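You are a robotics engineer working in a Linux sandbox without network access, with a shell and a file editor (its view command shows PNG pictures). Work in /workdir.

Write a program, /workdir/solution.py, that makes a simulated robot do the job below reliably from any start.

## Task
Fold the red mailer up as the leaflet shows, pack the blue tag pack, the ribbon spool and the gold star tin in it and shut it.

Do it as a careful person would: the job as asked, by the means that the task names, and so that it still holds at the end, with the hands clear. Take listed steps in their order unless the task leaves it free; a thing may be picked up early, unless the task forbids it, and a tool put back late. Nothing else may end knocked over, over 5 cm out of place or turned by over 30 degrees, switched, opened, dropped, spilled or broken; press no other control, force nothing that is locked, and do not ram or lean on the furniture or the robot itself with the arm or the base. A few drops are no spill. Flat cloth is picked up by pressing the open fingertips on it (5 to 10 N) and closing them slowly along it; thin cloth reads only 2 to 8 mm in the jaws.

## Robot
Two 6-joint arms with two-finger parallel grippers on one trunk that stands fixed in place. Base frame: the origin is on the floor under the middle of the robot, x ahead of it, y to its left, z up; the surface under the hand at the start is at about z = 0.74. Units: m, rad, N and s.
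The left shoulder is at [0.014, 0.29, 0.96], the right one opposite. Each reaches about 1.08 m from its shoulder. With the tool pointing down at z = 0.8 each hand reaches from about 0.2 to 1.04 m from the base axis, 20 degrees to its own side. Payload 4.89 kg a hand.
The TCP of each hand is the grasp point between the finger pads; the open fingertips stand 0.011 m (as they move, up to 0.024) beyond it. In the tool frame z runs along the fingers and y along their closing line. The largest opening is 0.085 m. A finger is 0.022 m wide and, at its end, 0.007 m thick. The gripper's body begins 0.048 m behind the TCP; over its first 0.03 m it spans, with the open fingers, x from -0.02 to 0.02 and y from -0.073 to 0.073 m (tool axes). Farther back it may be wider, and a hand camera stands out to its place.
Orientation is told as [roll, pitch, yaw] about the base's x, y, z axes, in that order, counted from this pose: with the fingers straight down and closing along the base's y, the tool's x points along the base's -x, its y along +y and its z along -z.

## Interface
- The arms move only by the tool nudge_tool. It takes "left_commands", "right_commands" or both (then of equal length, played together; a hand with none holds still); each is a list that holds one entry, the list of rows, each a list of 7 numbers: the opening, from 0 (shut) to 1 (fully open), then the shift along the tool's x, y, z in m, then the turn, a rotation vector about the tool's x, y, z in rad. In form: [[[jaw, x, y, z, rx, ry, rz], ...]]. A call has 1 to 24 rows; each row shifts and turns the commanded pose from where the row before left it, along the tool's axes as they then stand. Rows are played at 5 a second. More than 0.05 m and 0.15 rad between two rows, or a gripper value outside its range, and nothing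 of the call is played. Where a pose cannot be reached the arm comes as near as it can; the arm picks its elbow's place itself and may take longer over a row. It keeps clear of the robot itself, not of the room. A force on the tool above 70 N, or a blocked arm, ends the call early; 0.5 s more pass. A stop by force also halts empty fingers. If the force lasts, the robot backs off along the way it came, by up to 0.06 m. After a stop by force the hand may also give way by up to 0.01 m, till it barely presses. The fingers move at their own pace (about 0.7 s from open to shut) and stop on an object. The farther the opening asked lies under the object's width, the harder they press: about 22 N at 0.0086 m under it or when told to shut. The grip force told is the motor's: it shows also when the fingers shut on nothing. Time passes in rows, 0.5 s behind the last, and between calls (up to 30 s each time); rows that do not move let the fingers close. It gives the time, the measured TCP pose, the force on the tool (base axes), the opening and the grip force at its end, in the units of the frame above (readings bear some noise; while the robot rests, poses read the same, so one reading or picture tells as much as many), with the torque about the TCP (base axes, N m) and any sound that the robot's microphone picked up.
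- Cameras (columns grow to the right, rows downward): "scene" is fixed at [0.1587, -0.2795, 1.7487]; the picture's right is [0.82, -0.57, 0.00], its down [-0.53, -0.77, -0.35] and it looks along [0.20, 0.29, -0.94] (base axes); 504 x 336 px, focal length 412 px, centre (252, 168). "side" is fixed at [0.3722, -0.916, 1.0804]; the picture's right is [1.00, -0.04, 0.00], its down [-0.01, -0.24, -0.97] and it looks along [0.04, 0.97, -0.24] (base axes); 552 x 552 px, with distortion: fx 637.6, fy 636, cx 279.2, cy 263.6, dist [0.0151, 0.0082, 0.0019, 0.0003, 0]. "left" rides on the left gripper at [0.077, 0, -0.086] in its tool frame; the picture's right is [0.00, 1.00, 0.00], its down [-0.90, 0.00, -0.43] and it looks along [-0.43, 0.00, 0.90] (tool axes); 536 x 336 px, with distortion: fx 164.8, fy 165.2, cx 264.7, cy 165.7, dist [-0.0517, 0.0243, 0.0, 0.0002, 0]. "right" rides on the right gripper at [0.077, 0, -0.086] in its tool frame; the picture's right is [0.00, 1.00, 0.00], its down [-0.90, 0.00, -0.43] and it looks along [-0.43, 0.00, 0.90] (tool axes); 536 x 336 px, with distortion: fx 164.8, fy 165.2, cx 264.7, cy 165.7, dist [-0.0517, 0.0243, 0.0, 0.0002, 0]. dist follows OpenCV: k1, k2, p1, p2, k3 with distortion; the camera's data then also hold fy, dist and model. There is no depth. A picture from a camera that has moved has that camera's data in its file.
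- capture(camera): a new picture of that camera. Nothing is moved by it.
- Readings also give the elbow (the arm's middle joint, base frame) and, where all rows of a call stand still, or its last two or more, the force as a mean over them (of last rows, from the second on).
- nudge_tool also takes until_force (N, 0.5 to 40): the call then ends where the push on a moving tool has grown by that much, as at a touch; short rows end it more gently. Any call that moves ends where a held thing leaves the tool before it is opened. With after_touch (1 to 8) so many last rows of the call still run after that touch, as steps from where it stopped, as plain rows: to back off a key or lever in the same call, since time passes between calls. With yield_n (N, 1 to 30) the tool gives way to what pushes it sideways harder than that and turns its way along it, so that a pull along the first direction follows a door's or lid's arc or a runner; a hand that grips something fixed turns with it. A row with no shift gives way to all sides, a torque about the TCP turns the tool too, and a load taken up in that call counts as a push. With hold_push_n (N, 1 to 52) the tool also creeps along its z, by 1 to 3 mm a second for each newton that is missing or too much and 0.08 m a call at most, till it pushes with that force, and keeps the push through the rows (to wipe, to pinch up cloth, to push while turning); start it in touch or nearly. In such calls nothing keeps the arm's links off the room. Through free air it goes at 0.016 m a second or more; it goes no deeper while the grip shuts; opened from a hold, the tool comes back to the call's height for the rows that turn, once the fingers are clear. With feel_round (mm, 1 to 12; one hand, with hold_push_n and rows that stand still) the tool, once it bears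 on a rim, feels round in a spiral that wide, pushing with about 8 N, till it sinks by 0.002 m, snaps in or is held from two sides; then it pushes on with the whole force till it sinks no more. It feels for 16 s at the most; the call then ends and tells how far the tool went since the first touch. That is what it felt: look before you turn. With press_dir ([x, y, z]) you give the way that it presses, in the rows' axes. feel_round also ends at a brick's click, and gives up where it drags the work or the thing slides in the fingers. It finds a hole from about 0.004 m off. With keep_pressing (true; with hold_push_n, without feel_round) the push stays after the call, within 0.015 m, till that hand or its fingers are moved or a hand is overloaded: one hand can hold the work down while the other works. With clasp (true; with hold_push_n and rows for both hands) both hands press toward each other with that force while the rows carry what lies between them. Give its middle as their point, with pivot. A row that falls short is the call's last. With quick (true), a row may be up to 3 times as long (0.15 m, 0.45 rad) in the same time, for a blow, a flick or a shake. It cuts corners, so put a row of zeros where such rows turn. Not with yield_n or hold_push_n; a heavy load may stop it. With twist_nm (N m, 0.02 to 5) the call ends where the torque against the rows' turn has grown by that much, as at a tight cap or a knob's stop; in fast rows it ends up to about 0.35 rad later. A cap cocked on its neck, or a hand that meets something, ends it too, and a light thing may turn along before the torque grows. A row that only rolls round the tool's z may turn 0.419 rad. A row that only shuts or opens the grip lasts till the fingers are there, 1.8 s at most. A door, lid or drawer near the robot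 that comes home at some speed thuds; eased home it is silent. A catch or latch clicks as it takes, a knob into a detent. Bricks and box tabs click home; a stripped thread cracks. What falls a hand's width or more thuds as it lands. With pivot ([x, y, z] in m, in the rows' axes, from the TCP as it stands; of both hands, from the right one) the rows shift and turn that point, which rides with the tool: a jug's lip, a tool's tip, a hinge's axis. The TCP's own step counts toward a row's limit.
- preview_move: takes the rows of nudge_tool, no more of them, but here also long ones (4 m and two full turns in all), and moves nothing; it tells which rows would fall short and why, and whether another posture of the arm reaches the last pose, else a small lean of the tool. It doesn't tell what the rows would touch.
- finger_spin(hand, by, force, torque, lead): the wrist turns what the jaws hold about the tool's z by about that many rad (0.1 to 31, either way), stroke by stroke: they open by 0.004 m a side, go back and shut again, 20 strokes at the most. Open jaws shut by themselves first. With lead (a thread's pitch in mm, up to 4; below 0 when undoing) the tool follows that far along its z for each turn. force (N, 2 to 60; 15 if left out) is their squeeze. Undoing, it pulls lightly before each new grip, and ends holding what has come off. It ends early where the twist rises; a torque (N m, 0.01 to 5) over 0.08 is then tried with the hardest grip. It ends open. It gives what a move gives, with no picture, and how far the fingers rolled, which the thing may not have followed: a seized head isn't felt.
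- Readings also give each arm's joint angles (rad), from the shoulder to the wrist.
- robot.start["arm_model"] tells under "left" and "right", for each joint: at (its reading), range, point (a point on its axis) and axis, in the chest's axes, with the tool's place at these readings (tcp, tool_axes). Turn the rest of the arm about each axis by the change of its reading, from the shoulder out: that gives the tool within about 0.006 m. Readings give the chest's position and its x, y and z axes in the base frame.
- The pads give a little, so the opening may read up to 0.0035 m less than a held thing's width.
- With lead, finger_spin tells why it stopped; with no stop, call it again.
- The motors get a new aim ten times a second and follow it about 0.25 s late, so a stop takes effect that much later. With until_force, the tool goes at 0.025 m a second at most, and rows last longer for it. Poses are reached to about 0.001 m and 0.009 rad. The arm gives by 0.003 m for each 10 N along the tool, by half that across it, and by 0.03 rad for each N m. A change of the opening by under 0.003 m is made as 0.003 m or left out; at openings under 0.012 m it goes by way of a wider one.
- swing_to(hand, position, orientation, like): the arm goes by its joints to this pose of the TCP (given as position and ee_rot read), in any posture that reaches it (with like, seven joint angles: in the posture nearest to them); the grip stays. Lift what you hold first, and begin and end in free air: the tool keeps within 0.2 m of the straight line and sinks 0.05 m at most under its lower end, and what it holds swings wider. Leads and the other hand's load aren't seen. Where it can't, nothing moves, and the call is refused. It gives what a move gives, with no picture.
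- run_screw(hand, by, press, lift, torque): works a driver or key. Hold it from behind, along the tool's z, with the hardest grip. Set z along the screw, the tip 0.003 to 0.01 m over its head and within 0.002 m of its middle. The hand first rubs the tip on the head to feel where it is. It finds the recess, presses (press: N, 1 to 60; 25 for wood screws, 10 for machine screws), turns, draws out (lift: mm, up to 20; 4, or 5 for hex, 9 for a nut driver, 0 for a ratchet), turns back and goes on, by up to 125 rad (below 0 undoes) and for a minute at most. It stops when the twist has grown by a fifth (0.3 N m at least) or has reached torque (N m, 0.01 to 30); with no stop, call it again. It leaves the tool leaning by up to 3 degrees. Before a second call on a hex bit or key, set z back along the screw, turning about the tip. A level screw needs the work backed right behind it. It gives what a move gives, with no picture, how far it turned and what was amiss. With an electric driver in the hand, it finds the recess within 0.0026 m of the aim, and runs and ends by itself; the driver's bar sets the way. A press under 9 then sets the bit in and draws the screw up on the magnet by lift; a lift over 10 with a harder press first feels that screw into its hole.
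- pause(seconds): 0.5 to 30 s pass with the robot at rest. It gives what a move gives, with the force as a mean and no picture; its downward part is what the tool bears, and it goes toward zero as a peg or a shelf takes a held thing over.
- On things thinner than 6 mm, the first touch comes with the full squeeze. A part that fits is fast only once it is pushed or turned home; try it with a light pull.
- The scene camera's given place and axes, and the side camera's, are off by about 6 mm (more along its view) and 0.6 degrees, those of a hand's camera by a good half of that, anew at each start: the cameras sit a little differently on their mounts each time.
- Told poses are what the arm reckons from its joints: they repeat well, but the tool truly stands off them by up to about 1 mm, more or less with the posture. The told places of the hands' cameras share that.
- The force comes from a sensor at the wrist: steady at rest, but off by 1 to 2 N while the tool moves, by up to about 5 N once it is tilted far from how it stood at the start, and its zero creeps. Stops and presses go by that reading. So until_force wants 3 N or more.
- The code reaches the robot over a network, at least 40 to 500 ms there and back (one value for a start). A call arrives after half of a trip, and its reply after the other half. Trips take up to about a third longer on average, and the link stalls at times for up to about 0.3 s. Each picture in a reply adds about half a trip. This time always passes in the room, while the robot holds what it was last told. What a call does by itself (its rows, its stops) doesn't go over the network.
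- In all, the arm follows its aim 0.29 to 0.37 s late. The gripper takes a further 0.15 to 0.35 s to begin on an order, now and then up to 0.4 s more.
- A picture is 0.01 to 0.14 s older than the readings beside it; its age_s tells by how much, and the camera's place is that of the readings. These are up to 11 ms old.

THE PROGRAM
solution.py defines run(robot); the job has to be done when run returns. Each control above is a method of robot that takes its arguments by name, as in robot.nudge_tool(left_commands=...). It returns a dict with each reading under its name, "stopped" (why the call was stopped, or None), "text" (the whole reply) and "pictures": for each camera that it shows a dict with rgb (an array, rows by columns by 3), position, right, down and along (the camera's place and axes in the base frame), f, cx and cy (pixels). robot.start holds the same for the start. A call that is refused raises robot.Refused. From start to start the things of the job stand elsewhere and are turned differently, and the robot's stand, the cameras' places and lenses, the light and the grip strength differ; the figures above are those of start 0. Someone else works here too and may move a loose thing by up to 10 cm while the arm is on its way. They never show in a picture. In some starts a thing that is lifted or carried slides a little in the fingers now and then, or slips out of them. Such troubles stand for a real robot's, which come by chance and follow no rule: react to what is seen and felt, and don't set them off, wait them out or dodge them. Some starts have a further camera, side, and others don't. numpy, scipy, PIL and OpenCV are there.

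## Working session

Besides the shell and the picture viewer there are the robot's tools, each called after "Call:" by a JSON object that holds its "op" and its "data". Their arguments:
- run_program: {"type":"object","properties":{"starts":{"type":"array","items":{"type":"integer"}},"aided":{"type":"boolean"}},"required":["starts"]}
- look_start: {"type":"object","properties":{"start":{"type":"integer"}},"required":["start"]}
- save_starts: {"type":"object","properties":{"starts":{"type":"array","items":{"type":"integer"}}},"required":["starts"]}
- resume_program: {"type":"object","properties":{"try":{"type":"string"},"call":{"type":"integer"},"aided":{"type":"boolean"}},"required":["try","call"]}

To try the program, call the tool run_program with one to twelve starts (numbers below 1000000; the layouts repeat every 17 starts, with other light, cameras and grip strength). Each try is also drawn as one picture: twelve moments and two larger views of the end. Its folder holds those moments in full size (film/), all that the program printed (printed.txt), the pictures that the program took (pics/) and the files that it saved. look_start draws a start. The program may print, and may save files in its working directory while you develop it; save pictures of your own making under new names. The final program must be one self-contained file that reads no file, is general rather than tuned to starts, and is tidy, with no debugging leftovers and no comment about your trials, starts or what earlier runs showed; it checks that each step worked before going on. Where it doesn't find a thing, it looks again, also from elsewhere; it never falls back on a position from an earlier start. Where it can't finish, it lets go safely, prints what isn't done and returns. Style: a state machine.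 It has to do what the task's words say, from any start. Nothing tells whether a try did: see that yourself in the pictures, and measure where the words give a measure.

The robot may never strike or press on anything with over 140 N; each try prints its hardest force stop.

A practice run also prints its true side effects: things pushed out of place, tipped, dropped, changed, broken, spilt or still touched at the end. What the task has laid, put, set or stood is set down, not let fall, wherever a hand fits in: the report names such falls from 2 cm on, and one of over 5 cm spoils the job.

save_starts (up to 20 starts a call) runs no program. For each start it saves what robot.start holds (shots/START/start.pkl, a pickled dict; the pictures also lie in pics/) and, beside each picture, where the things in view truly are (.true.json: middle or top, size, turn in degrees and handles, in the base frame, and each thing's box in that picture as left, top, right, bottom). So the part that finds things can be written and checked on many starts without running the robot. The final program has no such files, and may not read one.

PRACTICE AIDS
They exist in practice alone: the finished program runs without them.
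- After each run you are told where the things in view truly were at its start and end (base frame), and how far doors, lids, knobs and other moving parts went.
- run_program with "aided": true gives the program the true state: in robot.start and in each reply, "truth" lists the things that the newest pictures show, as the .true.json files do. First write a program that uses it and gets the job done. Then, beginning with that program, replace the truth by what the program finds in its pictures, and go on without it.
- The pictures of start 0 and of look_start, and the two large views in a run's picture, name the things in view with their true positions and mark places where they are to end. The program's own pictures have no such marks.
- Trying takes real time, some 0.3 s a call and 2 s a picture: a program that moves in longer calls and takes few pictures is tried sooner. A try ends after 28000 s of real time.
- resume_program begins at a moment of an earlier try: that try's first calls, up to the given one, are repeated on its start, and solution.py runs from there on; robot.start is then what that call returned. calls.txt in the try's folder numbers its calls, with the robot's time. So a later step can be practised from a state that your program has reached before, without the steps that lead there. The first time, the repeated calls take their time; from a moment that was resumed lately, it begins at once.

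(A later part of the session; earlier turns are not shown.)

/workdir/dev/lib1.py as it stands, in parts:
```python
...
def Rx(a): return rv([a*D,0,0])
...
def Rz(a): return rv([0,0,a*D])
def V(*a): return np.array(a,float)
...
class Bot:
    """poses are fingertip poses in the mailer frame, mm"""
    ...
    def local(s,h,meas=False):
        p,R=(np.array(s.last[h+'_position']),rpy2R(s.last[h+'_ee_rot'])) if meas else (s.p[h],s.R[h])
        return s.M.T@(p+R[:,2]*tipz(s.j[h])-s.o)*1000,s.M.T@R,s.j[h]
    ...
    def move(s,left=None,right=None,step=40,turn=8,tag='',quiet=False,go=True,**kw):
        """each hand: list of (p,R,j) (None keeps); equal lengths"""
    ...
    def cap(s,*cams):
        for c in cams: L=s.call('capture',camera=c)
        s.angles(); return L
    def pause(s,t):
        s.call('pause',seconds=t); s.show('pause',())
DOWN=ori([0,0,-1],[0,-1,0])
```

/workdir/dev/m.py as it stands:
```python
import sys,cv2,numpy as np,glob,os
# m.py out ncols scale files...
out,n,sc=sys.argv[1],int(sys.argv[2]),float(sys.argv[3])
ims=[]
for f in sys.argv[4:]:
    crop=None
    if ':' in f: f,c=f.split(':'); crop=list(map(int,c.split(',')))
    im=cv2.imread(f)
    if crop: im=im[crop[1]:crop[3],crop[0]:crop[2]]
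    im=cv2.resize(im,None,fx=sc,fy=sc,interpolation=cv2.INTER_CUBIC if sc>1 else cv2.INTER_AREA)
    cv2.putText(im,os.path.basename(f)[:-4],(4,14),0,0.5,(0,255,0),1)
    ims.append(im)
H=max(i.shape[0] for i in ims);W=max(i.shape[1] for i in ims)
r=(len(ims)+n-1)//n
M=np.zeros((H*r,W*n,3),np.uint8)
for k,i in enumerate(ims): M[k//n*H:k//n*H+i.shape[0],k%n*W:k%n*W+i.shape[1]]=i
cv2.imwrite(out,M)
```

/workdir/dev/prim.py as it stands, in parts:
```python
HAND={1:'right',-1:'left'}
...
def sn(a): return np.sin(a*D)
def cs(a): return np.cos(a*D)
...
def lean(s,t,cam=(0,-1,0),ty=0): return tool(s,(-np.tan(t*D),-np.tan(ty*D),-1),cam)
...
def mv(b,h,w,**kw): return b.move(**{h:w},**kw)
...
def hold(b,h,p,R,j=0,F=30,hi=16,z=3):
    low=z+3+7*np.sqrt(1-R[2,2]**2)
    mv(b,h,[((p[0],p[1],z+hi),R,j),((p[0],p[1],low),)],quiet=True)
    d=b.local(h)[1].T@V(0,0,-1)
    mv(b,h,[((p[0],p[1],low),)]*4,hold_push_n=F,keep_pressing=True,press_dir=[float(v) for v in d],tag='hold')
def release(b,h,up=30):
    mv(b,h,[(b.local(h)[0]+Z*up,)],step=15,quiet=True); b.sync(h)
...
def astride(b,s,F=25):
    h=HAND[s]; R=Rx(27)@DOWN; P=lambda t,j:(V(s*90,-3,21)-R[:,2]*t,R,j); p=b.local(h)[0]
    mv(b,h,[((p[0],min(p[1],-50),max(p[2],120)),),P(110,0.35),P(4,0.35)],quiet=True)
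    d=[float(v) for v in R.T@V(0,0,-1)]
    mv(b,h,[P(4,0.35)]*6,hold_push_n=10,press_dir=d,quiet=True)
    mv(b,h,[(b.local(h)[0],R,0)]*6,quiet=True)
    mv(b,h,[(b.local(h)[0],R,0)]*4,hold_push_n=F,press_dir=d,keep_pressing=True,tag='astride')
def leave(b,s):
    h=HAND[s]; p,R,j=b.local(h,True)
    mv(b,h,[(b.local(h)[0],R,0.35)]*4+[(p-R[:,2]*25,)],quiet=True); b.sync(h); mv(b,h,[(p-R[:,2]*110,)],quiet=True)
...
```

```bash
cd /workdir; cat dev/prim.py; echo ------; cat dev/e17.py
```

```text
HAND={1:'right',-1:'left'}
Z=V(0,0,1)
def sn(a): return np.sin(a*D)
def cs(a): return np.cos(a*D)
def mir(s,v): return V(s*v[0],v[1],v[2])
def tool(s,z,x): return ori(mir(s,z),mir(s,x))
def lean(s,t,cam=(0,-1,0),ty=0): return tool(s,(-np.tan(t*D),-np.tan(ty*D),-1),cam)
def ang(b,n): return b.truth['red mailer '+n]['now']
def mv(b,h,w,**kw): return b.move(**{h:w},**kw)
def mock(b): return type(b.r).__name__=='Mock'
def look(b,*cams):
    b.cap(*(cams or ('side' if 'side' in b.r.start['pictures'] else 'scene',)))
    if not mock(b) and 'red mailer' in b.now: b.frame()
def hold(b,h,p,R,j=0,F=30,hi=16,z=3):
    low=z+3+7*np.sqrt(1-R[2,2]**2)
    mv(b,h,[((p[0],p[1],z+hi),R,j),((p[0],p[1],low),)],quiet=True)
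    d=b.local(h)[1].T@V(0,0,-1)
    mv(b,h,[((p[0],p[1],low),)]*4,hold_push_n=F,keep_pressing=True,press_dir=[float(v) for v in d],tag='hold')
def release(b,h,up=30):
    mv(b,h,[(b.local(h)[0]+Z*up,)],step=15,quiet=True); b.sync(h)
class Edge:
    def __init__(e,hinge,u,L,cam,tilt=10):
        e.h=V(*hinge)+Z*1.5; e.u=V(*u); e.L=L; e.R=ori(-e.u*sn(tilt)-Z*cs(tilt),cam); e.out=e.u*cs(tilt)-Z*sn(tilt)
    def at(e,a,r,off=0): return e.h+r*(e.u*cs(a)+Z*sn(a))+off*(e.u*sn(a)-Z*cs(a))
    def finger(e,p,j): return (p-e.out*j*42.5,e.R,j)
def crease(b,h,e,pre=10,top=58,tag=''):
    j=0.3; P=e.at(0,e.L+7)-Z*1.5
    mv(b,h,[e.finger(P+Z*30,j),e.finger(P+Z*6,j)],quiet=True)
    mv(b,h,[e.finger(P-Z*4,j)],step=3,until_force=3,tag='table')
    A=lambda:b.local(h)[0]+e.out*j*42.5
    z0=A()[2] if not mock(b) else 0.7
    P[2]=z0
    mv(b,h,[e.finger(P,j),e.finger(P-e.u*13,j)],step=3,until_force=3.5,tag='edge')
    L=(A()-e.h)@e.u if not mock(b) else e.L
    pt=lambda a,p,dz=0:e.finger(e.at(a,L-p)+Z*(z0-1.5+dz),j)
    mv(b,h,[pt(0,0,-1),pt(0,pre/2,-1),pt(0,pre,-1),pt(0,pre,-1)]+[pt(a,pre,-0.5) for a in (1,2.5,4.5,7,10,14,18,23,28,34,40,46,52,top)],tag=tag+' L%.1f'%L)
    mv(b,h,[pt(a,pre) for a in (50,40,32)]+[pt(30,-12)],quiet=True)
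def push_up(b,h,e,end=80,deep=22):
    j=0.5; pt=lambda a:e.finger(e.at(a,e.L,1.5)+e.R[:,2]*np.interp(a,[15,40,80],[10,12,deep]),j)
    mv(b,h,[e.finger(e.at(0,e.L+8)+Z*25,j),e.finger(e.at(0,e.L+8)+Z*5,j)]+[pt(a) for a in list(range(15,end,8))+[end]],tag='up')
def pinch(b,h,e,a=80,deep=22):
    p=e.at(a,e.L-deep)
    mv(b,h,[(p-e.out*(j*42.5-1.5),e.R,j) for j in (0.4,0.3,0.2,0.1)]+[(p,e.R,0)]*4,tag='pinch')
def carry(b,hands,o,yaw):
    M=Rz(yaw); T=b.M.T@M; t=b.M.T@(o-b.o)*1000; W={}
    for h in hands:
        p,R,j=b.local(h); dy=np.degrees(np.arctan2(T[1,0],T[0,0])); n=max(2,int(np.linalg.norm(t)/15+abs(dy)/4))
        W[h]=[(Rz(dy*k/n)@p+t*k/n,Rz(dy*k/n)@R) for k in range(1,n+1)]
    b.move(**W,tag='carry'); b.o,b.M=o,M; b.save()
def back_wall(b,s=-1):
    h,g=HAND[s],HAND[-s]; e=Edge((s*15,254.1,0),(0,1,0),66,(s,0,0)); HR=lean(-s,42)
    b.move(**{g:((-s*20,185,120),HR,0),h:((s*40,300,150),e.R,0.3)},quiet=True)
    hold(b,g,(-s*20,185),HR)
    crease(b,h,e,tag='tuck'); b.angles()
    push_up(b,h,e); pinch(b,h,e)
    release(b,g); mv(b,g,((-s*20,20,30),),quiet=True); hold(b,g,(-s*20,20),HR,F=20)
    def ch(a):
        f=80+a*48/138; d=V(0,cs(f),sn(f)); return (V(s*15,61.5+193.6*cs(a),1.5+193.6*sn(a))+44*d,ori(-d,(s,0,0)))
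    mv(b,h,[ch(a) for a in range(4,61,7)],tag='chain')
    m=b.o; tx=min(0.62,m[0]+0.18)
    carry(b,(h,g),V(tx,max(m[1],0.08)+0.03,0.74),-90)
    mv(b,h,[ch(a) for a in (50,40,32)],quiet=True)
    release(b,g); HS=lean(-s,25)
    mv(b,g,((-s*160,0,30),HS),quiet=True); hold(b,g,(-s*160,0),HS,F=35)
    mv(b,h,[ch(a) for a in list(range(40,131,7))+[134,138]],tag='over'); b.cap('side')
    b.pause(8)
    mv(b,h,[ch(a) for a in range(131,79,-8)],tag='back')
    p,R=ch(83); mv(b,h,[(p,R,0.5)]*3+[(p-R[:,2]*50,)],tag='free'); b.sync(h)
    release(b,g); look(b)
def front_wall(b,s=1):
    h,g=HAND[s],HAND[-s]; X=s*0; e=Edge((s*35,-61.5,0),(0,-1,0),72.4,(s,0,0)); HR=lean(-s,40)
    b.move(**{h:[((s*220,-40,150),),((s*200,-150,150),e.R,0.3)],g:[((-s*120,-40,300),),((-s*150,15,150),HR,0)]},quiet=True)
    b.move(**{g:((X,22,40),)},quiet=True)
    hold(b,g,(X,22),HR); mv(b,h,((s*35,-150,60),),quiet=True)
    crease(b,h,e,pre=11,tag='front'); push_up(b,h,e,end=88,deep=12)
    j=0.2; R=ori((0,sn(20),-cs(20)),(s,0,0)); out=V(0,-cs(20),-sn(20))
    pt=lambda a:(e.at(a,60,1.5)-out*j*42.5,R,j)
    mv(b,h,[pt(a) for a in (100,110,120,128,134,138)],tag='over'); b.cap('side'); b.pause(8)
    mv(b,h,[pt(a) for a in (125,110,95,80,68)]+[(pt(68)[0]+Z*50,)],tag='free')
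    release(b,g); look(b)
def hold_in(b,s,F=30):
    """hand of side s presses the floor inside the box"""
    g=HAND[s]; R=lean(s,15,cam=(1,0,0)); p=b.local(g)[0]
    mv(b,g,[((p[0],p[1],max(p[2],125)),),((s*46,-4,125),R,0),((s*46,-4,40),)],quiet=True); hold(b,g,(s*46,-4),R,F=F)
def ear(b,s,f,top=152,wait=6):
    """f=+1 back, -1 front"""
    h=HAND[s]; R=lean(s,47)
    def pt(t,gap=0):
        w=np.interp(t,[0,60,150],[82,82,70]); up=V(0,f*cs(w),sn(w)); inn=V(0,-f*sn(w),cs(w)); X=V(s,0,0)
        n=X*sn(t)-inn*cs(t)
        return (V(s*89.9,f*61.5,1.5)+15*up+42*(X*cs(t)+inn*sn(t))+n*(1.5+11*abs(n[1])+3*abs(n[0])+gap),R,0)
    mv(b,h,[(pt(0,12)[0]+V(s*45,0,12),R,0),pt(0,12)]+[pt(t) for t in range(0,91,15)],tag='ear90')
    mv(b,h,[pt(t) for t in (105,120,135,145,top)],tag='ear'); b.pause(wait)
    mv(b,h,[pt(t) for t in (135,115,95,75)]+[(pt(75)[0]+V(s*65,0,15),)],tag='free')
def ears(b,s):
    h=HAND[s]; p=b.local(h)[0]
    mv(b,h,[((p[0],p[1],max(p[2],125)),),((s*200,-10,125),lean(s,47),0),((s*190,70,45),)],quiet=True)
    hold_in(b,-s)
    ear(b,s,1); mv(b,h,((s*180,-40,40),),quiet=True); ear(b,s,-1); b.cap('side')
def side_crease(b,s):
    h=HAND[s]; e=Edge((s*173.7,0,0),(s,0,0),69.6,(0,-1,0)); p=b.local(h)[0]
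    mv(b,h,[((s*230,p[1],100),e.R,0.3)],quiet=True)
    crease(b,h,e,pre=9,tag='inner')
class Roll:
    def __init__(k,s): k.s=s; k.X=V(s,0,0)
    def Bt(k,q,w,t,g=0): q=V(*q)+V(cs(t),-sn(t))*w/2; return (k.X*q[0]+Z*(q[1]+11*sn(g))+V(0,g*0.8,0),Rx(g)@lean(k.s,t),w/85)
    def AB(k,a,q,g=0): d=V(*a)-V(*q); d[1]/=cs(g); return k.Bt((V(*a)+V(*q))/2-d/2,np.hypot(*d),np.degrees(np.arctan2(-d[1],d[0])),g)
    def rl(k,rho,r=42):
        lt=np.interp(rho,[0,130,180],[0,14,60]); return V(93.5-7.3*sn(lt),74.4+7.3*cs(lt))+r*V(-sn(rho),cs(rho))+1.5*V(cs(rho),sn(rho))
def side_lift(b,s):
    h=HAND[s]; e=Edge((s*173.7,0,0),(s,0,0),69.6,(0,-1,0)); X=V(s,0,0)
    push_up(b,h,e); pinch(b,h,e)
    def ch(a,f,r=32,j=0): d=X*cs(f)+Z*sn(f); return (X*93.5+Z*1.5+79.5*(X*cs(a)+Z*sn(a))+r*d,ori(-d,(0,-1,0)),j)
    mv(b,h,[ch(a,80+a/8) for a in list(range(16,87,7))+[86,86]],tag='outer')
    mv(b,h,[ch(86,90,32,0.25)]*2+[ch(70,85,45,0.3),ch(55,80,60,0.3),ch(45,70,85,0.35)],step=15,tag='let')
def side_roll(b,s):
    h=HAND[s]; k=Roll(s)
    mv(b,h,[k.Bt((215,130),40,40),k.Bt((205,78),64,55)],tag='out')
    mv(b,h,[k.Bt((135,78),64,55),k.Bt((100,88),64,55)],step=15,tag='in')
    mv(b,h,[k.Bt((80,98),62,55),k.AB((96,60),k.rl(50))],step=10,tag='outer')
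    mv(b,h,[k.AB((96,z),k.rl(r),g) for r,z,g in ((65,60,5),(80,59,11),(95,57,17),(110,53,22),(122,49,25))],tag='r122')
def side_shut(b,s):
    h=HAND[s]; k=Roll(s); X=k.X
    mv(b,h,[k.AB((96,z),k.rl(r,q),25) for r,z,q in ((135,44,45),(141,41,46),(147,38,47),(152,35,48),(157,33,49),(161,30,50),(165,28,51),(168,26,52),(171,24,53))],tag='r171')
    R=Rx(25)@DOWN; P=lambda z,j:(X*90+V(0,20,z),R,j)
    mv(b,h,[P(26,0.16)]*3+[P(20,0.16)],tag='near')
    mv(b,h,[P(20,0.16)]*6,hold_push_n=15,press_dir=[float(v) for v in R.T@V(0,0,-1)],tag='palm')
    mv(b,h,[(b.local(h)[0],R,0)]*5,tag='squeeze')
    side_click(b,s)
def side_click(b,s):
    h=HAND[s]; R=Rx(25)@DOWN; d=[float(v) for v in R.T@V(0,0,-1)]
    mv(b,h,[(b.local(h)[0],R,0)]*6,hold_push_n=45,press_dir=d,tag='press45')
    mv(b,h,[(b.local(h)[0],R,0.2)]*8,hold_push_n=45,press_dir=d,tag='open')
    p=b.local(h,True)[0]
    mv(b,h,[(p+Z*15,R,0.35)],quiet=True); b.sync(h); mv(b,h,[(p+Z*110,)],tag='free')
def lid_up(b,s):
    h=HAND[s]; R=lean(s,65); P=lambda x,y,z:((s*x,y,z),R,0); p=b.local(h)[0]
    mv(b,h,[((p[0],p[1],110),)],quiet=True); b.sync(h)
    mv(b,h,[((s*150,0,140),),P(220,20,140),P(180,135,140),P(110,135,140)],quiet=True); mv(b,h,[P(110,100,140),P(110,75,140)],step=10,tag='sqB')
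def lid_off(b,s):
    h=HAND[s]; R=lean(s,65); P=lambda x,y,z:((s*x,y,z),R,0)
    mv(b,h,[P(110,115,140),P(200,115,140),P(230,0,130)],quiet=True)
def square(b,s):
    h=HAND[s]; R=lean(s,65); P=lambda x,y,z:((s*x,y,z),R,0)
    mv(b,h,[P(150,-105,55),P(78,-105,55),P(78,-85,55)],quiet=True); mv(b,h,[P(78,-73,55)],step=4,tag='sqF')
    mv(b,h,[P(78,-95,55),P(180,-95,80),P(180,135,140),P(110,135,140)],quiet=True); mv(b,h,[P(110,100,140),P(110,73,140)],step=10,tag='sqB')
    mv(b,h,[P(110,125,140)],step=10,quiet=True); mv(b,h,[P(200,125,140),P(230,0,120)],tag='free')
def astride(b,s,F=25):
    h=HAND[s]; R=Rx(27)@DOWN; P=lambda t,j:(V(s*90,-3,21)-R[:,2]*t,R,j); p=b.local(h)[0]
    mv(b,h,[((p[0],min(p[1],-50),max(p[2],120)),),P(110,0.35),P(4,0.35)],quiet=True)
    d=[float(v) for v in R.T@V(0,0,-1)]
    mv(b,h,[P(4,0.35)]*6,hold_push_n=10,press_dir=d,quiet=True)
    mv(b,h,[(b.local(h)[0],R,0)]*6,quiet=True)
    mv(b,h,[(b.local(h)[0],R,0)]*4,hold_push_n=F,press_dir=d,keep_pressing=True,tag='astride')
def leave(b,s):
    h=HAND[s]; p,R,j=b.local(h,True)
    mv(b,h,[(b.local(h)[0],R,0.35)]*4+[(p-R[:,2]*25,)],quiet=True); b.sync(h); mv(b,h,[(p-R[:,2]*110,)],quiet=True)
def wing(b,s,top=155):
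    h=HAND[s]; R=lean(s,58); X=V(s,0,0); inn=V(0,-1,0)
    def pt(t,gap=0):
        n=X*sn(t)-inn*cs(t); r=np.interp(t,[0,60,150],[50,48,42])
        return (V(s*82,61.5,np.interp(t,[0,90],[120,130]))+r*(X*cs(t)+inn*sn(t))+n*(1.5+11*abs(n[1])+3*abs(n[0])+gap),R,0)
    mv(b,h,[((s*200,-30,140),R,0),((s*200,90,130),),pt(0,14)],quiet=True)
    mv(b,h,[pt(t) for t in (0,8,16,24,32)],tag='w32'); mv(b,h,[pt(t) for t in (45,60,75,90)],tag='w90')
    mv(b,h,[pt(t) for t in (105,120,135,145,top)],tag='wing'); b.cap('side'); b.pause(4)
    mv(b,h,[pt(t) for t in (135,115,95,75)]+[(pt(75)[0]+V(s*65,-30,15),)],tag='free')
------
def run(robot):
    if type(robot).__name__=='Mock':
        b=Bot(robot); b.o=V(0.63,0.13,0.74); b.M=Rz(-92); b.move(left=((-60,0,120),DOWN,0),right=((120,0,120),DOWN,0))
    else: b=Bot(robot,(32,150))
    mv(b,'right',((200,-30,140),),quiet=True)
    astride(b,-1); wing(b,1); leave(b,-1); mv(b,'left',((-200,-60,140),),quiet=True); look(b)
    astride(b,1); wing(b,-1); b.cap('side')
```

Call:
{"op": "resume_program", "data": {"try": "032_start9", "call": 150, "aided": true}}

```text
start 9: the program ran to its end; ended at 373 s after 28 calls; force stops 0; side effects: gift mailer right side is still touched; gift mailer right roll is still touched; gift mailer right inner is still touched; picture: runs/033_start9/film.png
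truly, at the start (base frame, m): red mailer middle [0.441, 0.099, 0.741], turned -81.0 degrees; blue tag pack middle [0.577, -0.21, 0.756], turned -80.0 degrees; red mailer inside top [0.445, 0.1, 0.743], turned -81.0 degrees; ribbon spool middle [0.399, -0.24, 0.756], turned -80.0 degrees; gold star tin middle [0.488, -0.225, 0.756], turned -80.0 degrees; red mailer back wall middle [0.538, 0.115, 0.741], turned to -0.0 degrees (shut 90.0, open 0.0); red mailer left back ear middle [0.518, 0.231, 0.741], turned to 0.0 degrees (shut 90.0, open 0.0); red mailer lid middle [0.633, 0.131, 0.741], turned to -0.0 degrees (shut 90.0, open 0.0); red mailer left lid wing middle [0.616, 0.239, 0.741], turned to 0.0 degrees (shut 90.0, open 0.0); red mailer left outer wall middle [0.42, 0.227, 0.741], turned to 0.0 degrees (shut 90.0, open 0.0); red mailer right back ear middle [0.556, -0.001, 0.741], turned to 0.0 degrees (shut 90.0, open 0.0); red mailer right lid wing middle [0.651, 0.023, 0.741], turned to 0.0 degrees (shut 90.0, open 0.0); red mailer left wall top middle [0.414, 0.267, 0.741], turned to 0.0 degrees (shut 90.0, open 0.0); goods board middle [0.488, -0.225, 0.744], turned -80.0 degrees; red mailer tuck flap middle [0.725, 0.146, 0.741], turned to -0.0 degrees (shut 90.0, open 0.0); red mailer right outer wall middle [0.463, -0.029, 0.741], turned to 0.0 degrees (shut 90.0, open 0.0)
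truly, at the end (base frame, m): red mailer middle [0.642, 0.134, 0.742], turned -92.0 degrees; blue tag pack middle [0.577, -0.21, 0.756], turned -80.0 degrees; red mailer inside top [0.646, 0.134, 0.743], turned -92.0 degrees; ribbon spool middle [0.399, -0.24, 0.756], turned -80.0 degrees; gold star tin middle [0.488, -0.225, 0.756], turned -80.0 degrees; red mailer right outer wall middle [0.638, 0.041, 0.778], turned to 90.0 degrees (shut 90.0, open 0.0); red mailer right front ear middle [0.604, 0.046, 0.777], turned to 89.6 degrees (shut 90.0, open 0.0); red mailer right wall top middle [0.638, 0.045, 0.814], turned to 93.7 degrees (shut 90.0, open 0.0); red mailer front wall middle [0.58, 0.137, 0.778], turned to 89.4 degrees (shut 90.0, open 0.0); red mailer right lid wing middle [0.676, 0.046, 0.875], turned to 80.2 degrees (shut 90.0, open 0.0); red mailer left lid wing middle [0.683, 0.218, 0.876], turned to 82.2 degrees (shut 90.0, open 0.0); red mailer back wall middle [0.704, 0.132, 0.778], turned to 89.3 degrees (shut 90.0, open 0.0); red mailer left wall top middle [0.645, 0.224, 0.815], turned to 87.3 degrees (shut 90.0, open 0.0); red mailer left outer wall middle [0.646, 0.228, 0.778], turned to 89.6 degrees (shut 90.0, open 0.0); red mailer left inner wall middle [0.645, 0.221, 0.779], turned to 92.1 degrees (shut 90.0, open 0.0); red mailer lid middle [0.706, 0.132, 0.874], turned to -1.3 degrees (shut 90.0, open 0.0)
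truly, parts that move: red mailer back wall turns from 90 (shut) to 0 (open) degrees: -0 at the start, -0 to 91 on the way, 89.3 at the end; red mailer left back ear turns from 90 (shut) to 0 (open) degrees: 0 at the start, 0 to 0 on the way, 0 at the end; red mailer lid turns from 90 (shut) to 0 (open) degrees: -0 at the start, -2.4 to 0.4 on the way, -1.3 at the end; red mailer left lid wing turns from 90 (shut) to 0 (open) degrees: 0 at the start, -1.4 to 146.2 on the way, 82.2 at the end; red mailer left outer wall turns from 90 (shut) to 0 (open) degrees: 0 at the start, 0 to 90.1 on the way, 89.6 at the end; red mailer right back ear turns from 90 (shut) to 0 (open) degrees: 0 at the start, 0 to 90.1 on the way, 89.6 at the end; red mailer right lid wing turns from 90 (shut) to 0 (open) degrees: 0 at the start, 0 to 142.7 on the way, 80.2 at the end; red mailer left wall top turns from 90 (shut) to 0 (open) degrees: 0 at the start, 0 to 88.3 on the way, 87.3 at the end
#155 astride t=330.6 |l -89.9,-5.1,16.1 e0.0,0.0,0.0 F-2.0,-2.6,24.8 w9.6  >> F=89 B=90 Rw=1 Lw=-1 RFe=90 LFe=90 Rt=93 Lo=90 Lt=88 Li=93 @1,7,2 y-93
#157 w32 t=335.7 |r 131.8,47.2,114.4 e1.8,1.1,-9.1 F-1.7,2.4,-0.2  >> F=89 B=91 Rw=28 RBe=90 LFe=90 Ro=90 Rt=93 Ri=86 Lo=90 Lt=88 Li=93 @1,6,2 y-94
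#158 w90 t=337.2 |r 88.1,16.2,120.5 e1.6,0.7,-9.5 F-0.8,0.5,0.3  >> F=89 Rw=87 RBe=90 RFe=90 LFe=90 Ro=90 Rt=93 Ri=86 Lo=90 Lt=88 Li=92 @1,7,2 y-93
#159 wing t=338.8 |r 50.9,32.2,120.6 e1.6,0.0,-9.4 F-0.9,-1.2,1.4  >> F=89 lid=-1 Rw=143 RBe=90 LFe=90 Ro=90 Rt=93 Ri=86 Lo=90 Lt=88 Li=92 @0,8,2 y-93
>> 
#161 pause t=343.5  >> F=89 lid=-2 Rw=140 RBe=90 LFe=90 Ro=90 Rt=93 Ri=86 Lo=90 Lt=88 Li=92 @0,8,2 y-93
#162 free t=345.3 |r 167.7,-11.7,133.9 e1.6,0.3,-9.4 F-2.5,-0.0,0.4  >> F=89 B=90 Rw=80 Lw=-1 RFe=90 LFe=90 Ro=90 Rt=93 Lo=90 Lt=88 Li=92 @0,8,2 y-93
>> Rw=80 Lw=-1 RBe=90 RFe=90 LFe=90 Ro=90 Rt=93 Ri=86 Lo=90 Lt=87 Li=92 @0,2,1 y-92
#170 astride t=357.8 |r 90.8,-2.1,15.9 e0.0,0.0,0.0 F1.4,-1.2,26.7 w9.3  >> F=89 B=90 Rw=80 Lw=-1 RBe=90 RFe=90 Ro=90 Rt=93 Ri=87 Lt=87 @1,3,2 y-92
#172 w32 t=362.9 |l -129.6,46.2,124.3 e0.4,0.1,0.7 F-2.5,4.6,-0.4  >> F=89 B=90 Rw=80 Lw=28 RBe=90 RFe=90 Ro=90 Rt=93 Ri=87 Lo=90 Lt=87 @0,1,2 y-91
#173 w90 t=364.4 |l -85.6,14.8,130.9 e0.9,-0.7,0.9 F-3.1,3.2,-0.4  >> F=89 Rw=80 Lw=88 RBe=90 RFe=90 Ro=90 Rt=93 Ri=87 Lo=90 Lt=87 Li=92 @1,2,2 y-92
#174 wing t=366.0 |l -48.5,32.3,130.3 e0.8,0.0,0.3 F-3.0,1.0,-0.2  >> F=89 lid=-2 Lw=146 RBe=90 RFe=90 Ro=90 Rt=93 Ri=87 Lo=90 Lt=87 Li=92 @1,3,2 y-93
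>> 
#176 pause t=370.6  >> F=89 lid=-2 Lw=143 RBe=90 RFe=90 Ro=90 Rt=94 Ri=87 Lo=90 Lt=87 Li=92 @1,4,2 y-93
#177 free t=373.4 |l -164.7,-12.3,143.3 e1.5,-0.3,-0.1 F-1.7,2.8,0.3  >> F=89 B=89 Rw=80 Lw=82 RBe=90 RFe=90 Ro=90 Rt=94 Ri=87 Lo=90 Lt=87 @1,3,2 y-92
>>
```

View /workdir/runs/033_start9/film.png

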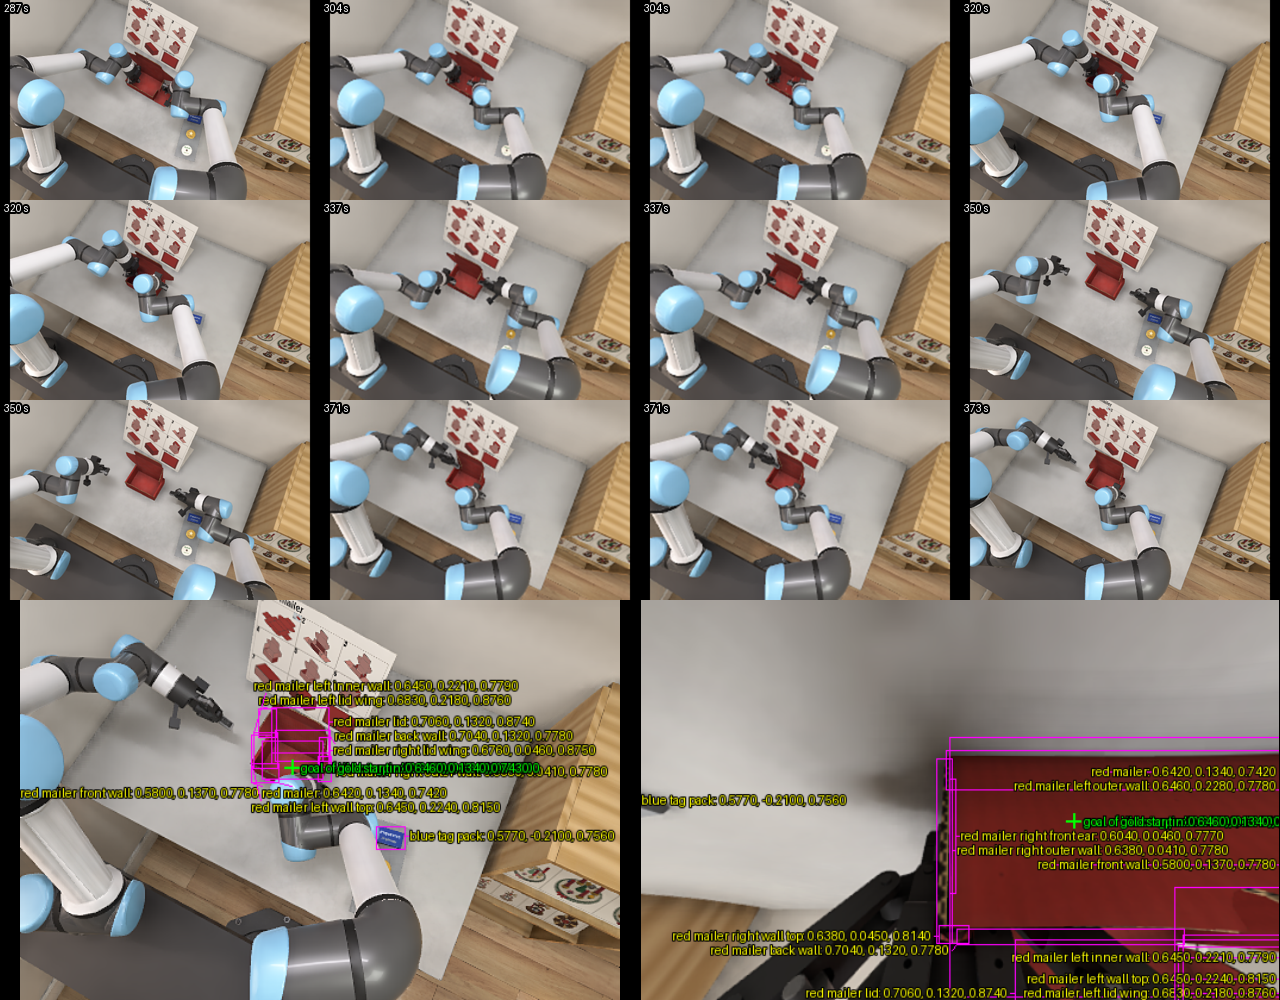

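```bash
cd /workdir; ls runs/033_start9 runs/033_start9/pics runs/033_start9/film
```

```text
runs/033_start9:
calls.txt
film
film.png
pics
printed.txt
solution.py
states.pkl

runs/033_start9/film:
00_287s.png
01_304s.png
02_304s.png
03_320s.png
04_320s.png
05_337s.png
06_337s.png
07_350s.png
08_350s.png
09_371s.png
10_371s.png
11_373s.png

runs/033_start9/pics:
191_scene.json
191_scene.png
202_side.json
202_side.png
208_scene.json
208_scene.png
217_side.json
217_side.png
221_side.json
221_side.png
```

```bash
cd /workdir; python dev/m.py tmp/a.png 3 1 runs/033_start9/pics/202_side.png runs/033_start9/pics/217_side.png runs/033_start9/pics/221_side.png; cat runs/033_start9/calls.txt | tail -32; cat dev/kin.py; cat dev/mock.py
```

```text
147 317.3 s nudge_tool
148 319.5 s nudge_tool
149 319.6 s capture
150 319.7 s capture
151 321.3 s nudge_tool
152 325.4 s nudge_tool
153 327.3 s nudge_tool
154 329.1 s nudge_tool
155 330.6 s nudge_tool
156 334.1 s nudge_tool
157 335.7 s nudge_tool
158 337.2 s nudge_tool
159 338.8 s nudge_tool
160 338.9 s capture
161 343.5 s pause
162 345.3 s nudge_tool
163 347.0 s nudge_tool
164 348.2 s nudge_tool
165 349.5 s nudge_tool
166 349.5 s capture
167 352.6 s nudge_tool
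168 354.5 s nudge_tool
169 356.3 s nudge_tool
170 357.8 s nudge_tool
171 361.2 s nudge_tool
172 362.9 s nudge_tool
173 364.4 s nudge_tool
174 366.0 s nudge_tool
175 366.1 s capture
176 370.6 s pause
177 373.4 s nudge_tool
178 373.4 s capture
import numpy as np, pickle
from scipy.spatial.transform import Rotation as Rot
def rod(a,t):
    K=np.array([[0,-a[2],a[1]],[a[2],0,-a[0]],[-a[1],a[0],0]]); return np.eye(3)+np.sin(t)*K+(1-np.cos(t))*K@K
class Arm:
    def __init__(s,start,h):
        m=start['arm_model'][h]; k=[0,1,3,4,5,6]; s.c=np.array(start['chest position'])
        s.q0=np.array(m['at'])[k]; s.lim=np.array(m['range'])[k]; s.P=np.array(m['point'])[k]+s.c
        s.A=np.array(m['axis'])[k]; s.A/=np.linalg.norm(s.A,axis=1)[:,None]; s.t=np.array(m['tcp'])+s.c; s.R=np.array(m['tool_axes']).T
    def fk(s,q):
        R=np.eye(3);o=np.zeros(3);P=[];A=[]
        for i in range(6):
            p=R@s.P[i]+o;a=R@s.A[i];P.append(p);A.append(a)
            r=rod(a,q[i]-s.q0[i]);R=r@R;o=r@(o-p)+p
        return R@s.t+o,R@s.R,np.array(P),np.array(A)
    def ik(s,p,R,q,n=30):
        q=q.copy()
        for _ in range(n):
            t,Rc,P,A=s.fk(q); e=np.r_[p-t,0.3*Rot.from_matrix(R@Rc.T).as_rotvec()]
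            if np.abs(e).max()<2e-4: break
            J=np.r_[np.cross(A,t-P).T,0.3*A.T]
            d=J.T@np.linalg.solve(J@J.T+2e-4*np.eye(6),e); d*=min(1,0.4/np.abs(d).max())
            q=np.clip(q+d,s.lim[:,0],s.lim[:,1])
        return q,np.abs(e).max()
    def caps(s,q,j=0):
        t,R,P,A=s.fk(q); z=R[:,2];x=R[:,0];y=R[:,1]
        S,E,W1,W2=P[1],P[2],P[3],P[4]; C=t-0.242*z; a=S-P[0]; a[2]=0; a/=np.linalg.norm(a)
        u=E+0.131*a-S;u/=np.linalg.norm(u); f=W1-E;f/=np.linalg.norm(f); w=C-W2;w/=np.linalg.norm(w); Z=np.array([0,0,1.])
        hw=0.045+0.011*j
        return {'sh':(P[0]-.25*Z,P[0]+.02*Z,.06),'uh':(S-.1*a,S+.02*a,.06),'ua':(S,S+.4*u,.05),'eh':(E+.02*a,E+.14*a,.055),'fa':(E+.01*f,E+.39*f,.038),
         'w1':(W1-.02*a,W1+.12*a,.04),'w2':(W2-.01*w,W2+.11*w,.04),'w3':(C-.02*z,C+.13*z,.04),'lk':(t-.062*z-hw*y,t-.062*z+hw*y,.02),
         'fa1':(t-.062*z-hw*y,t+.015*z-.045*j*y,.012),'fa2':(t-.062*z+hw*y,t+.015*z+.045*j*y,.012),'cam':(t-.1*z-.04*x,t-.1*z+.082*x,.02)}
def segd(a,b,c,d):
    """all pairs distances between segments a-b (n) and c-d (m)"""
    u=(b-a)[:,None];v=(d-c)[None];w=a[:,None]-c[None]
    A=(u*u).sum(-1);B=(u*v).sum(-1);C=(v*v).sum(-1);Dd=(u*w).sum(-1);E=(v*w).sum(-1)
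    s=np.clip((B*E-C*Dd)/np.maximum(A*C-B*B,1e-12),0,1);t=np.clip((B*s+E)/C,0,1);s=np.clip((B*t-Dd)/A,0,1)
    return np.linalg.norm(w+s[...,None]*u-t[...,None]*v,axis=-1)
def gap(c1,c2,k1=None,k2=None):
    k1=k1 or list(c1);k2=k2 or list(c2); f=lambda c,k,i:np.array([c[n][i] for n in k])
    d=segd(f(c1,k1,0),f(c1,k1,1),f(c2,k2,0),f(c2,k2,1))-f(c1,k1,2)[:,None]-f(c2,k2,2)[None]
    i,j=np.unravel_index(d.argmin(),d.shape); return d[i,j]*1000,k1[i]+'-'+k2[j]
def selfgap(c): return min(gap(c,c,['w1','w2','w3','lk','cam'],['sh','uh','ua']),gap(c,c,['fa'],['sh','uh']),gap(c,c,['lk','cam'],['fa','w1']))
import sys,os,json,glob,io,contextlib; sys.path.insert(0,'/workdir/dev')
from kin import *
R0=np.diag([-1.,1.,-1.])
class Mock:
    class Refused(Exception): pass
    mock=True
    def __init__(s,n):
        st=pickle.load(open(f'/workdir/shots/{n}/start.pkl','rb')); s.A={h:Arm(st,h) for h in('left','right')}
        s.q={h:a.q0.copy() for h,a in s.A.items()}; s.p={h:np.array(st[h+'_position']) for h in s.A}
        s.R={h:Rot.from_euler('xyz',st[h+'_ee_rot']).as_matrix()@R0 for h in s.A}; s.j={h:1 for h in s.A}
        d={}
        for f in glob.glob(f'/workdir/shots/{n}/pics/*.true.json'):
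            for t in json.load(open(f))['things']: d[t['name']]=t
        s.truth=list(d.values()); s.d=d; st['truth']=s.truth; s.start=st; s.n=0; s.t=0; s.log=[]; s.tag=''
    def read(s):
        L={'time':round(s.t,1),'stopped':None,'text':'','truth':s.truth}
        for h in s.A:
            L.update({h+'_position':s.p[h],h+'_ee_rot':Rot.from_matrix(s.R[h]@R0).as_euler('xyz'),h+'_contact_force':np.zeros(3),h+'_torque':np.zeros(3),h+'_grip_width':s.j[h]*0.085,h+'_grasp_force':0,h+'_joint angles':np.insert(s.q[h],2,0)})
        return L
    def nudge_tool(s,left_commands=None,right_commands=None,**kw):
        s.n+=1; C={h:c[0] for h,c in(('left',left_commands),('right',right_commands)) if c}; w={}
        for k in range(len(next(iter(C.values())))):
            s.t+=0.2
            for h,rows in C.items():
                r=np.array(rows[k]); assert np.linalg.norm(r[1:4])<=0.0501 and np.linalg.norm(r[4:])<=(0.42 if np.abs(r[4:6]).max()<1e-3 else 0.1501),(s.n,r)
                s.p[h]=s.p[h]+s.R[h]@r[1:4]; s.R[h]=s.R[h]@Rot.from_rotvec(r[4:]).as_matrix(); s.j[h]=r[0]
                s.q[h],e=s.A[h].ik(s.p[h],s.R[h],s.q[h])
                if e>0.002: w['reach '+h]=min(w.get('reach '+h,(0,)),(-e*1000,'q='+str(np.round(s.q[h],1))))
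                if abs(np.sin(s.q[h][4]))<0.25: w['sing '+h]=(abs(np.sin(s.q[h][4]))*100,'')
            c={h:s.A[h].caps(s.q[h],s.j[h]) for h in s.A}
            g=gap(c['left'],c['right'])
            if g[0]<15: w['arms']=min(w.get('arms',(99,)),g)
            for h in C:
                g=min(selfgap(c[h]),((2.74-s.q[h][2])*500,'elbow'))
                if g[0]<30: w['self '+h]=min(w.get('self '+h,(99,)),g)
                g=min(((min(c[h][k][0][2],c[h][k][1][2])-c[h][k][2]-0.74)*1000,k) for k in('fa','w1','w2','w3','cam'))
                if g[0]<30: w['low '+h]=min(w.get('low '+h,(99,)),g)
        if w: s.log.append(f"#{s.n}{s.tag} "+'; '.join(f'{k} {v[0]:.0f} {v[1]}' for k,v in w.items()))
        s.t+=0.7; return s.read()
    def capture(s,camera): s.n+=1; return {'stopped':None,'text':'','truth':s.truth,'pictures':{}}
    def pause(s,seconds): s.n+=1; s.t+=seconds; return s.read()
if __name__=='__main__':
    os.makedirs('/tmp/mock',exist_ok=True); os.chdir('/tmp/mock'); G={}; exec(open('/workdir/solution.py').read(),G)
    for n in (map(int,sys.argv[1:]) if len(sys.argv)>1 else range(17)):
        m=Mock(n)
        with contextlib.redirect_stdout(io.StringIO()): G['run'](m)
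        print(n,f'calls {m.n} t {m.t:.0f}',' | '.join(m.log[:6]),f'(+{len(m.log)-6})' if len(m.log)>6 else '')
```

View /workdir/tmp/a.png

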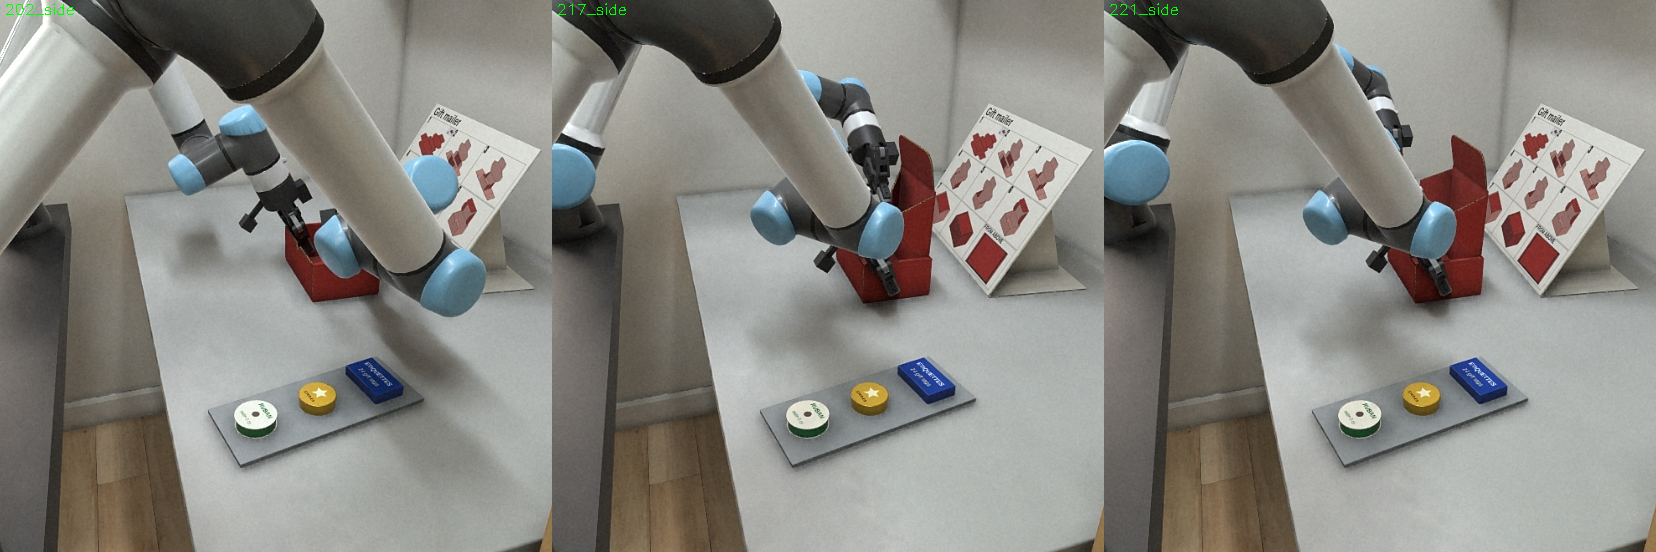

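```bash
cd /workdir; cat >> dev/prim.py <<'EOF'
def flap(b,s,top=160):
    h=HAND[s]; R=lean(s,25,cam=(1,0,0),ty=-25); p=b.local(h)[0]
    def pt(f,gap=0):
        back=np.interp(f,[60,110,160],[-2,0,6]); a=f-back
        ridge=V(s*15,61.5+119.6*sn(back),194); r=np.interp(f,[30,90,160],[48,52,56])
        return (ridge+r*V(0,-sn(a),cs(a))+(gap+5)*V(0,cs(a),sn(a)),R,0)
    mv(b,h,[((s*160,p[1],270),R,0),((s*15,75,270),),pt(15)],quiet=True)
    mv(b,h,[pt(f) for f in (30,45,60,75,90)],tag='f90'); b.cap('side')
    mv(b,h,[pt(f) for f in (105,120,135,145,155,top)],tag='flap'); b.cap('side'); b.pause(4)
    mv(b,h,[pt(f) for f in (140,120,100,80,65)]+[(pt(65)[0]+Z*20,)],tag='free'); b.cap('side')
def rim(b,s,F=35):
    h=HAND[s]; R=lean(s,35,cam=(1,0,0)); p=b.local(h)[0]
    mv(b,h,[((s*130,-30,125),R,0)],quiet=True); hold(b,h,(s*91,-10),R,F=F,z=76)
def lid_pose(s,lam,phi,a,r,g=20):
    u=V(-sn(lam),cs(lam)); H=V(61.5,74.5); A=H+(119.6-a)*u+1.5*V(cs(lam),sn(lam)); t=lam+phi
    Q=H+119.6*u+r*V(-sn(t),cs(t))+1.5*V(cs(t),sn(t))
    return two(s,A,Q,g)
def two(s,A,Q,g):
    d=V(*A)-V(*Q); m=(V(*A)+V(*Q))/2; t=np.degrees(np.arctan2(d[1],d[0]))
    R=Rx(t)@lean(s,g,cam=(1,0,0))
    return (V(s*10,*m)+Rx(t)@Z*11*sn(g),R,np.hypot(*d)/85)
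def close(b,s):
    h=HAND[s]; P=lambda *a:lid_pose(s,*a)
    p,R,j=P(-4,98,16,55)
    mv(b,h,[(p+Z*50,R,j),(p,)],quiet=True)
    mv(b,h,[P(l,100,16,50) for l in (0,4,8,12,16,20)],tag='l20'); b.cap('side')
    mv(b,h,[P(*a) for a in ((26,102,20,47),(32,104,25,44),(38,107,30,40),(44,110,35,37),(50,114,40,34))],tag='l50'); b.cap('side')
    mv(b,h,[P(*a) for a in ((54,115,42,32),(58,115,44,30),(62,113,45,28),(66,110,45,26))],tag='l66'); b.cap('side')
    A=lambda l,a:V(61.5,74.5)+(119.6-a)*V(-sn(l),cs(l))+1.5*V(cs(l),sn(l))
    mv(b,h,[two(s,A(l,a),A(l,a)+V(-w,dz),20) for l,a,w,dz in ((67,45,55,-5),(70,40,60,0),(75,35,60,5),(80,30,60,8),(85,25,60,10))],tag='l85'); b.cap('side')
    mv(b,h,[two(s,A(l,25),A(l,25)+V(-60,10),20) for l in (88,90,92,94)],until_force=15,tag='shut'); b.cap('side'); b.pause(4)
    mv(b,h,[(b.local(h)[0]+Z*40,),(b.local(h)[0]+V(s*100,0,100),)],tag='free')
EOF
cat > dev/e18.py <<'EOF'
def run(robot):
    if type(robot).__name__=='Mock':
        b=Bot(robot); b.o=V(0.63,0.13,0.74); b.M=Rz(-92); b.move(left=((-160,0,140),DOWN,0),right=((120,0,120),DOWN,0)); astride(b,1)
    else: b=Bot(robot,(33,177))
    flap(b,-1); leave(b,1); rim(b,1); close(b,-1); release(b,'right'); mv(b,'right',((200,-30,200),)); b.pause(10); b.cap('side','scene')
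EOF
cat dev/lib1.py dev/prim.py dev/e18.py > solution.py; python dev/mock.py 9
```

```text
9 calls 36 t 62  
```

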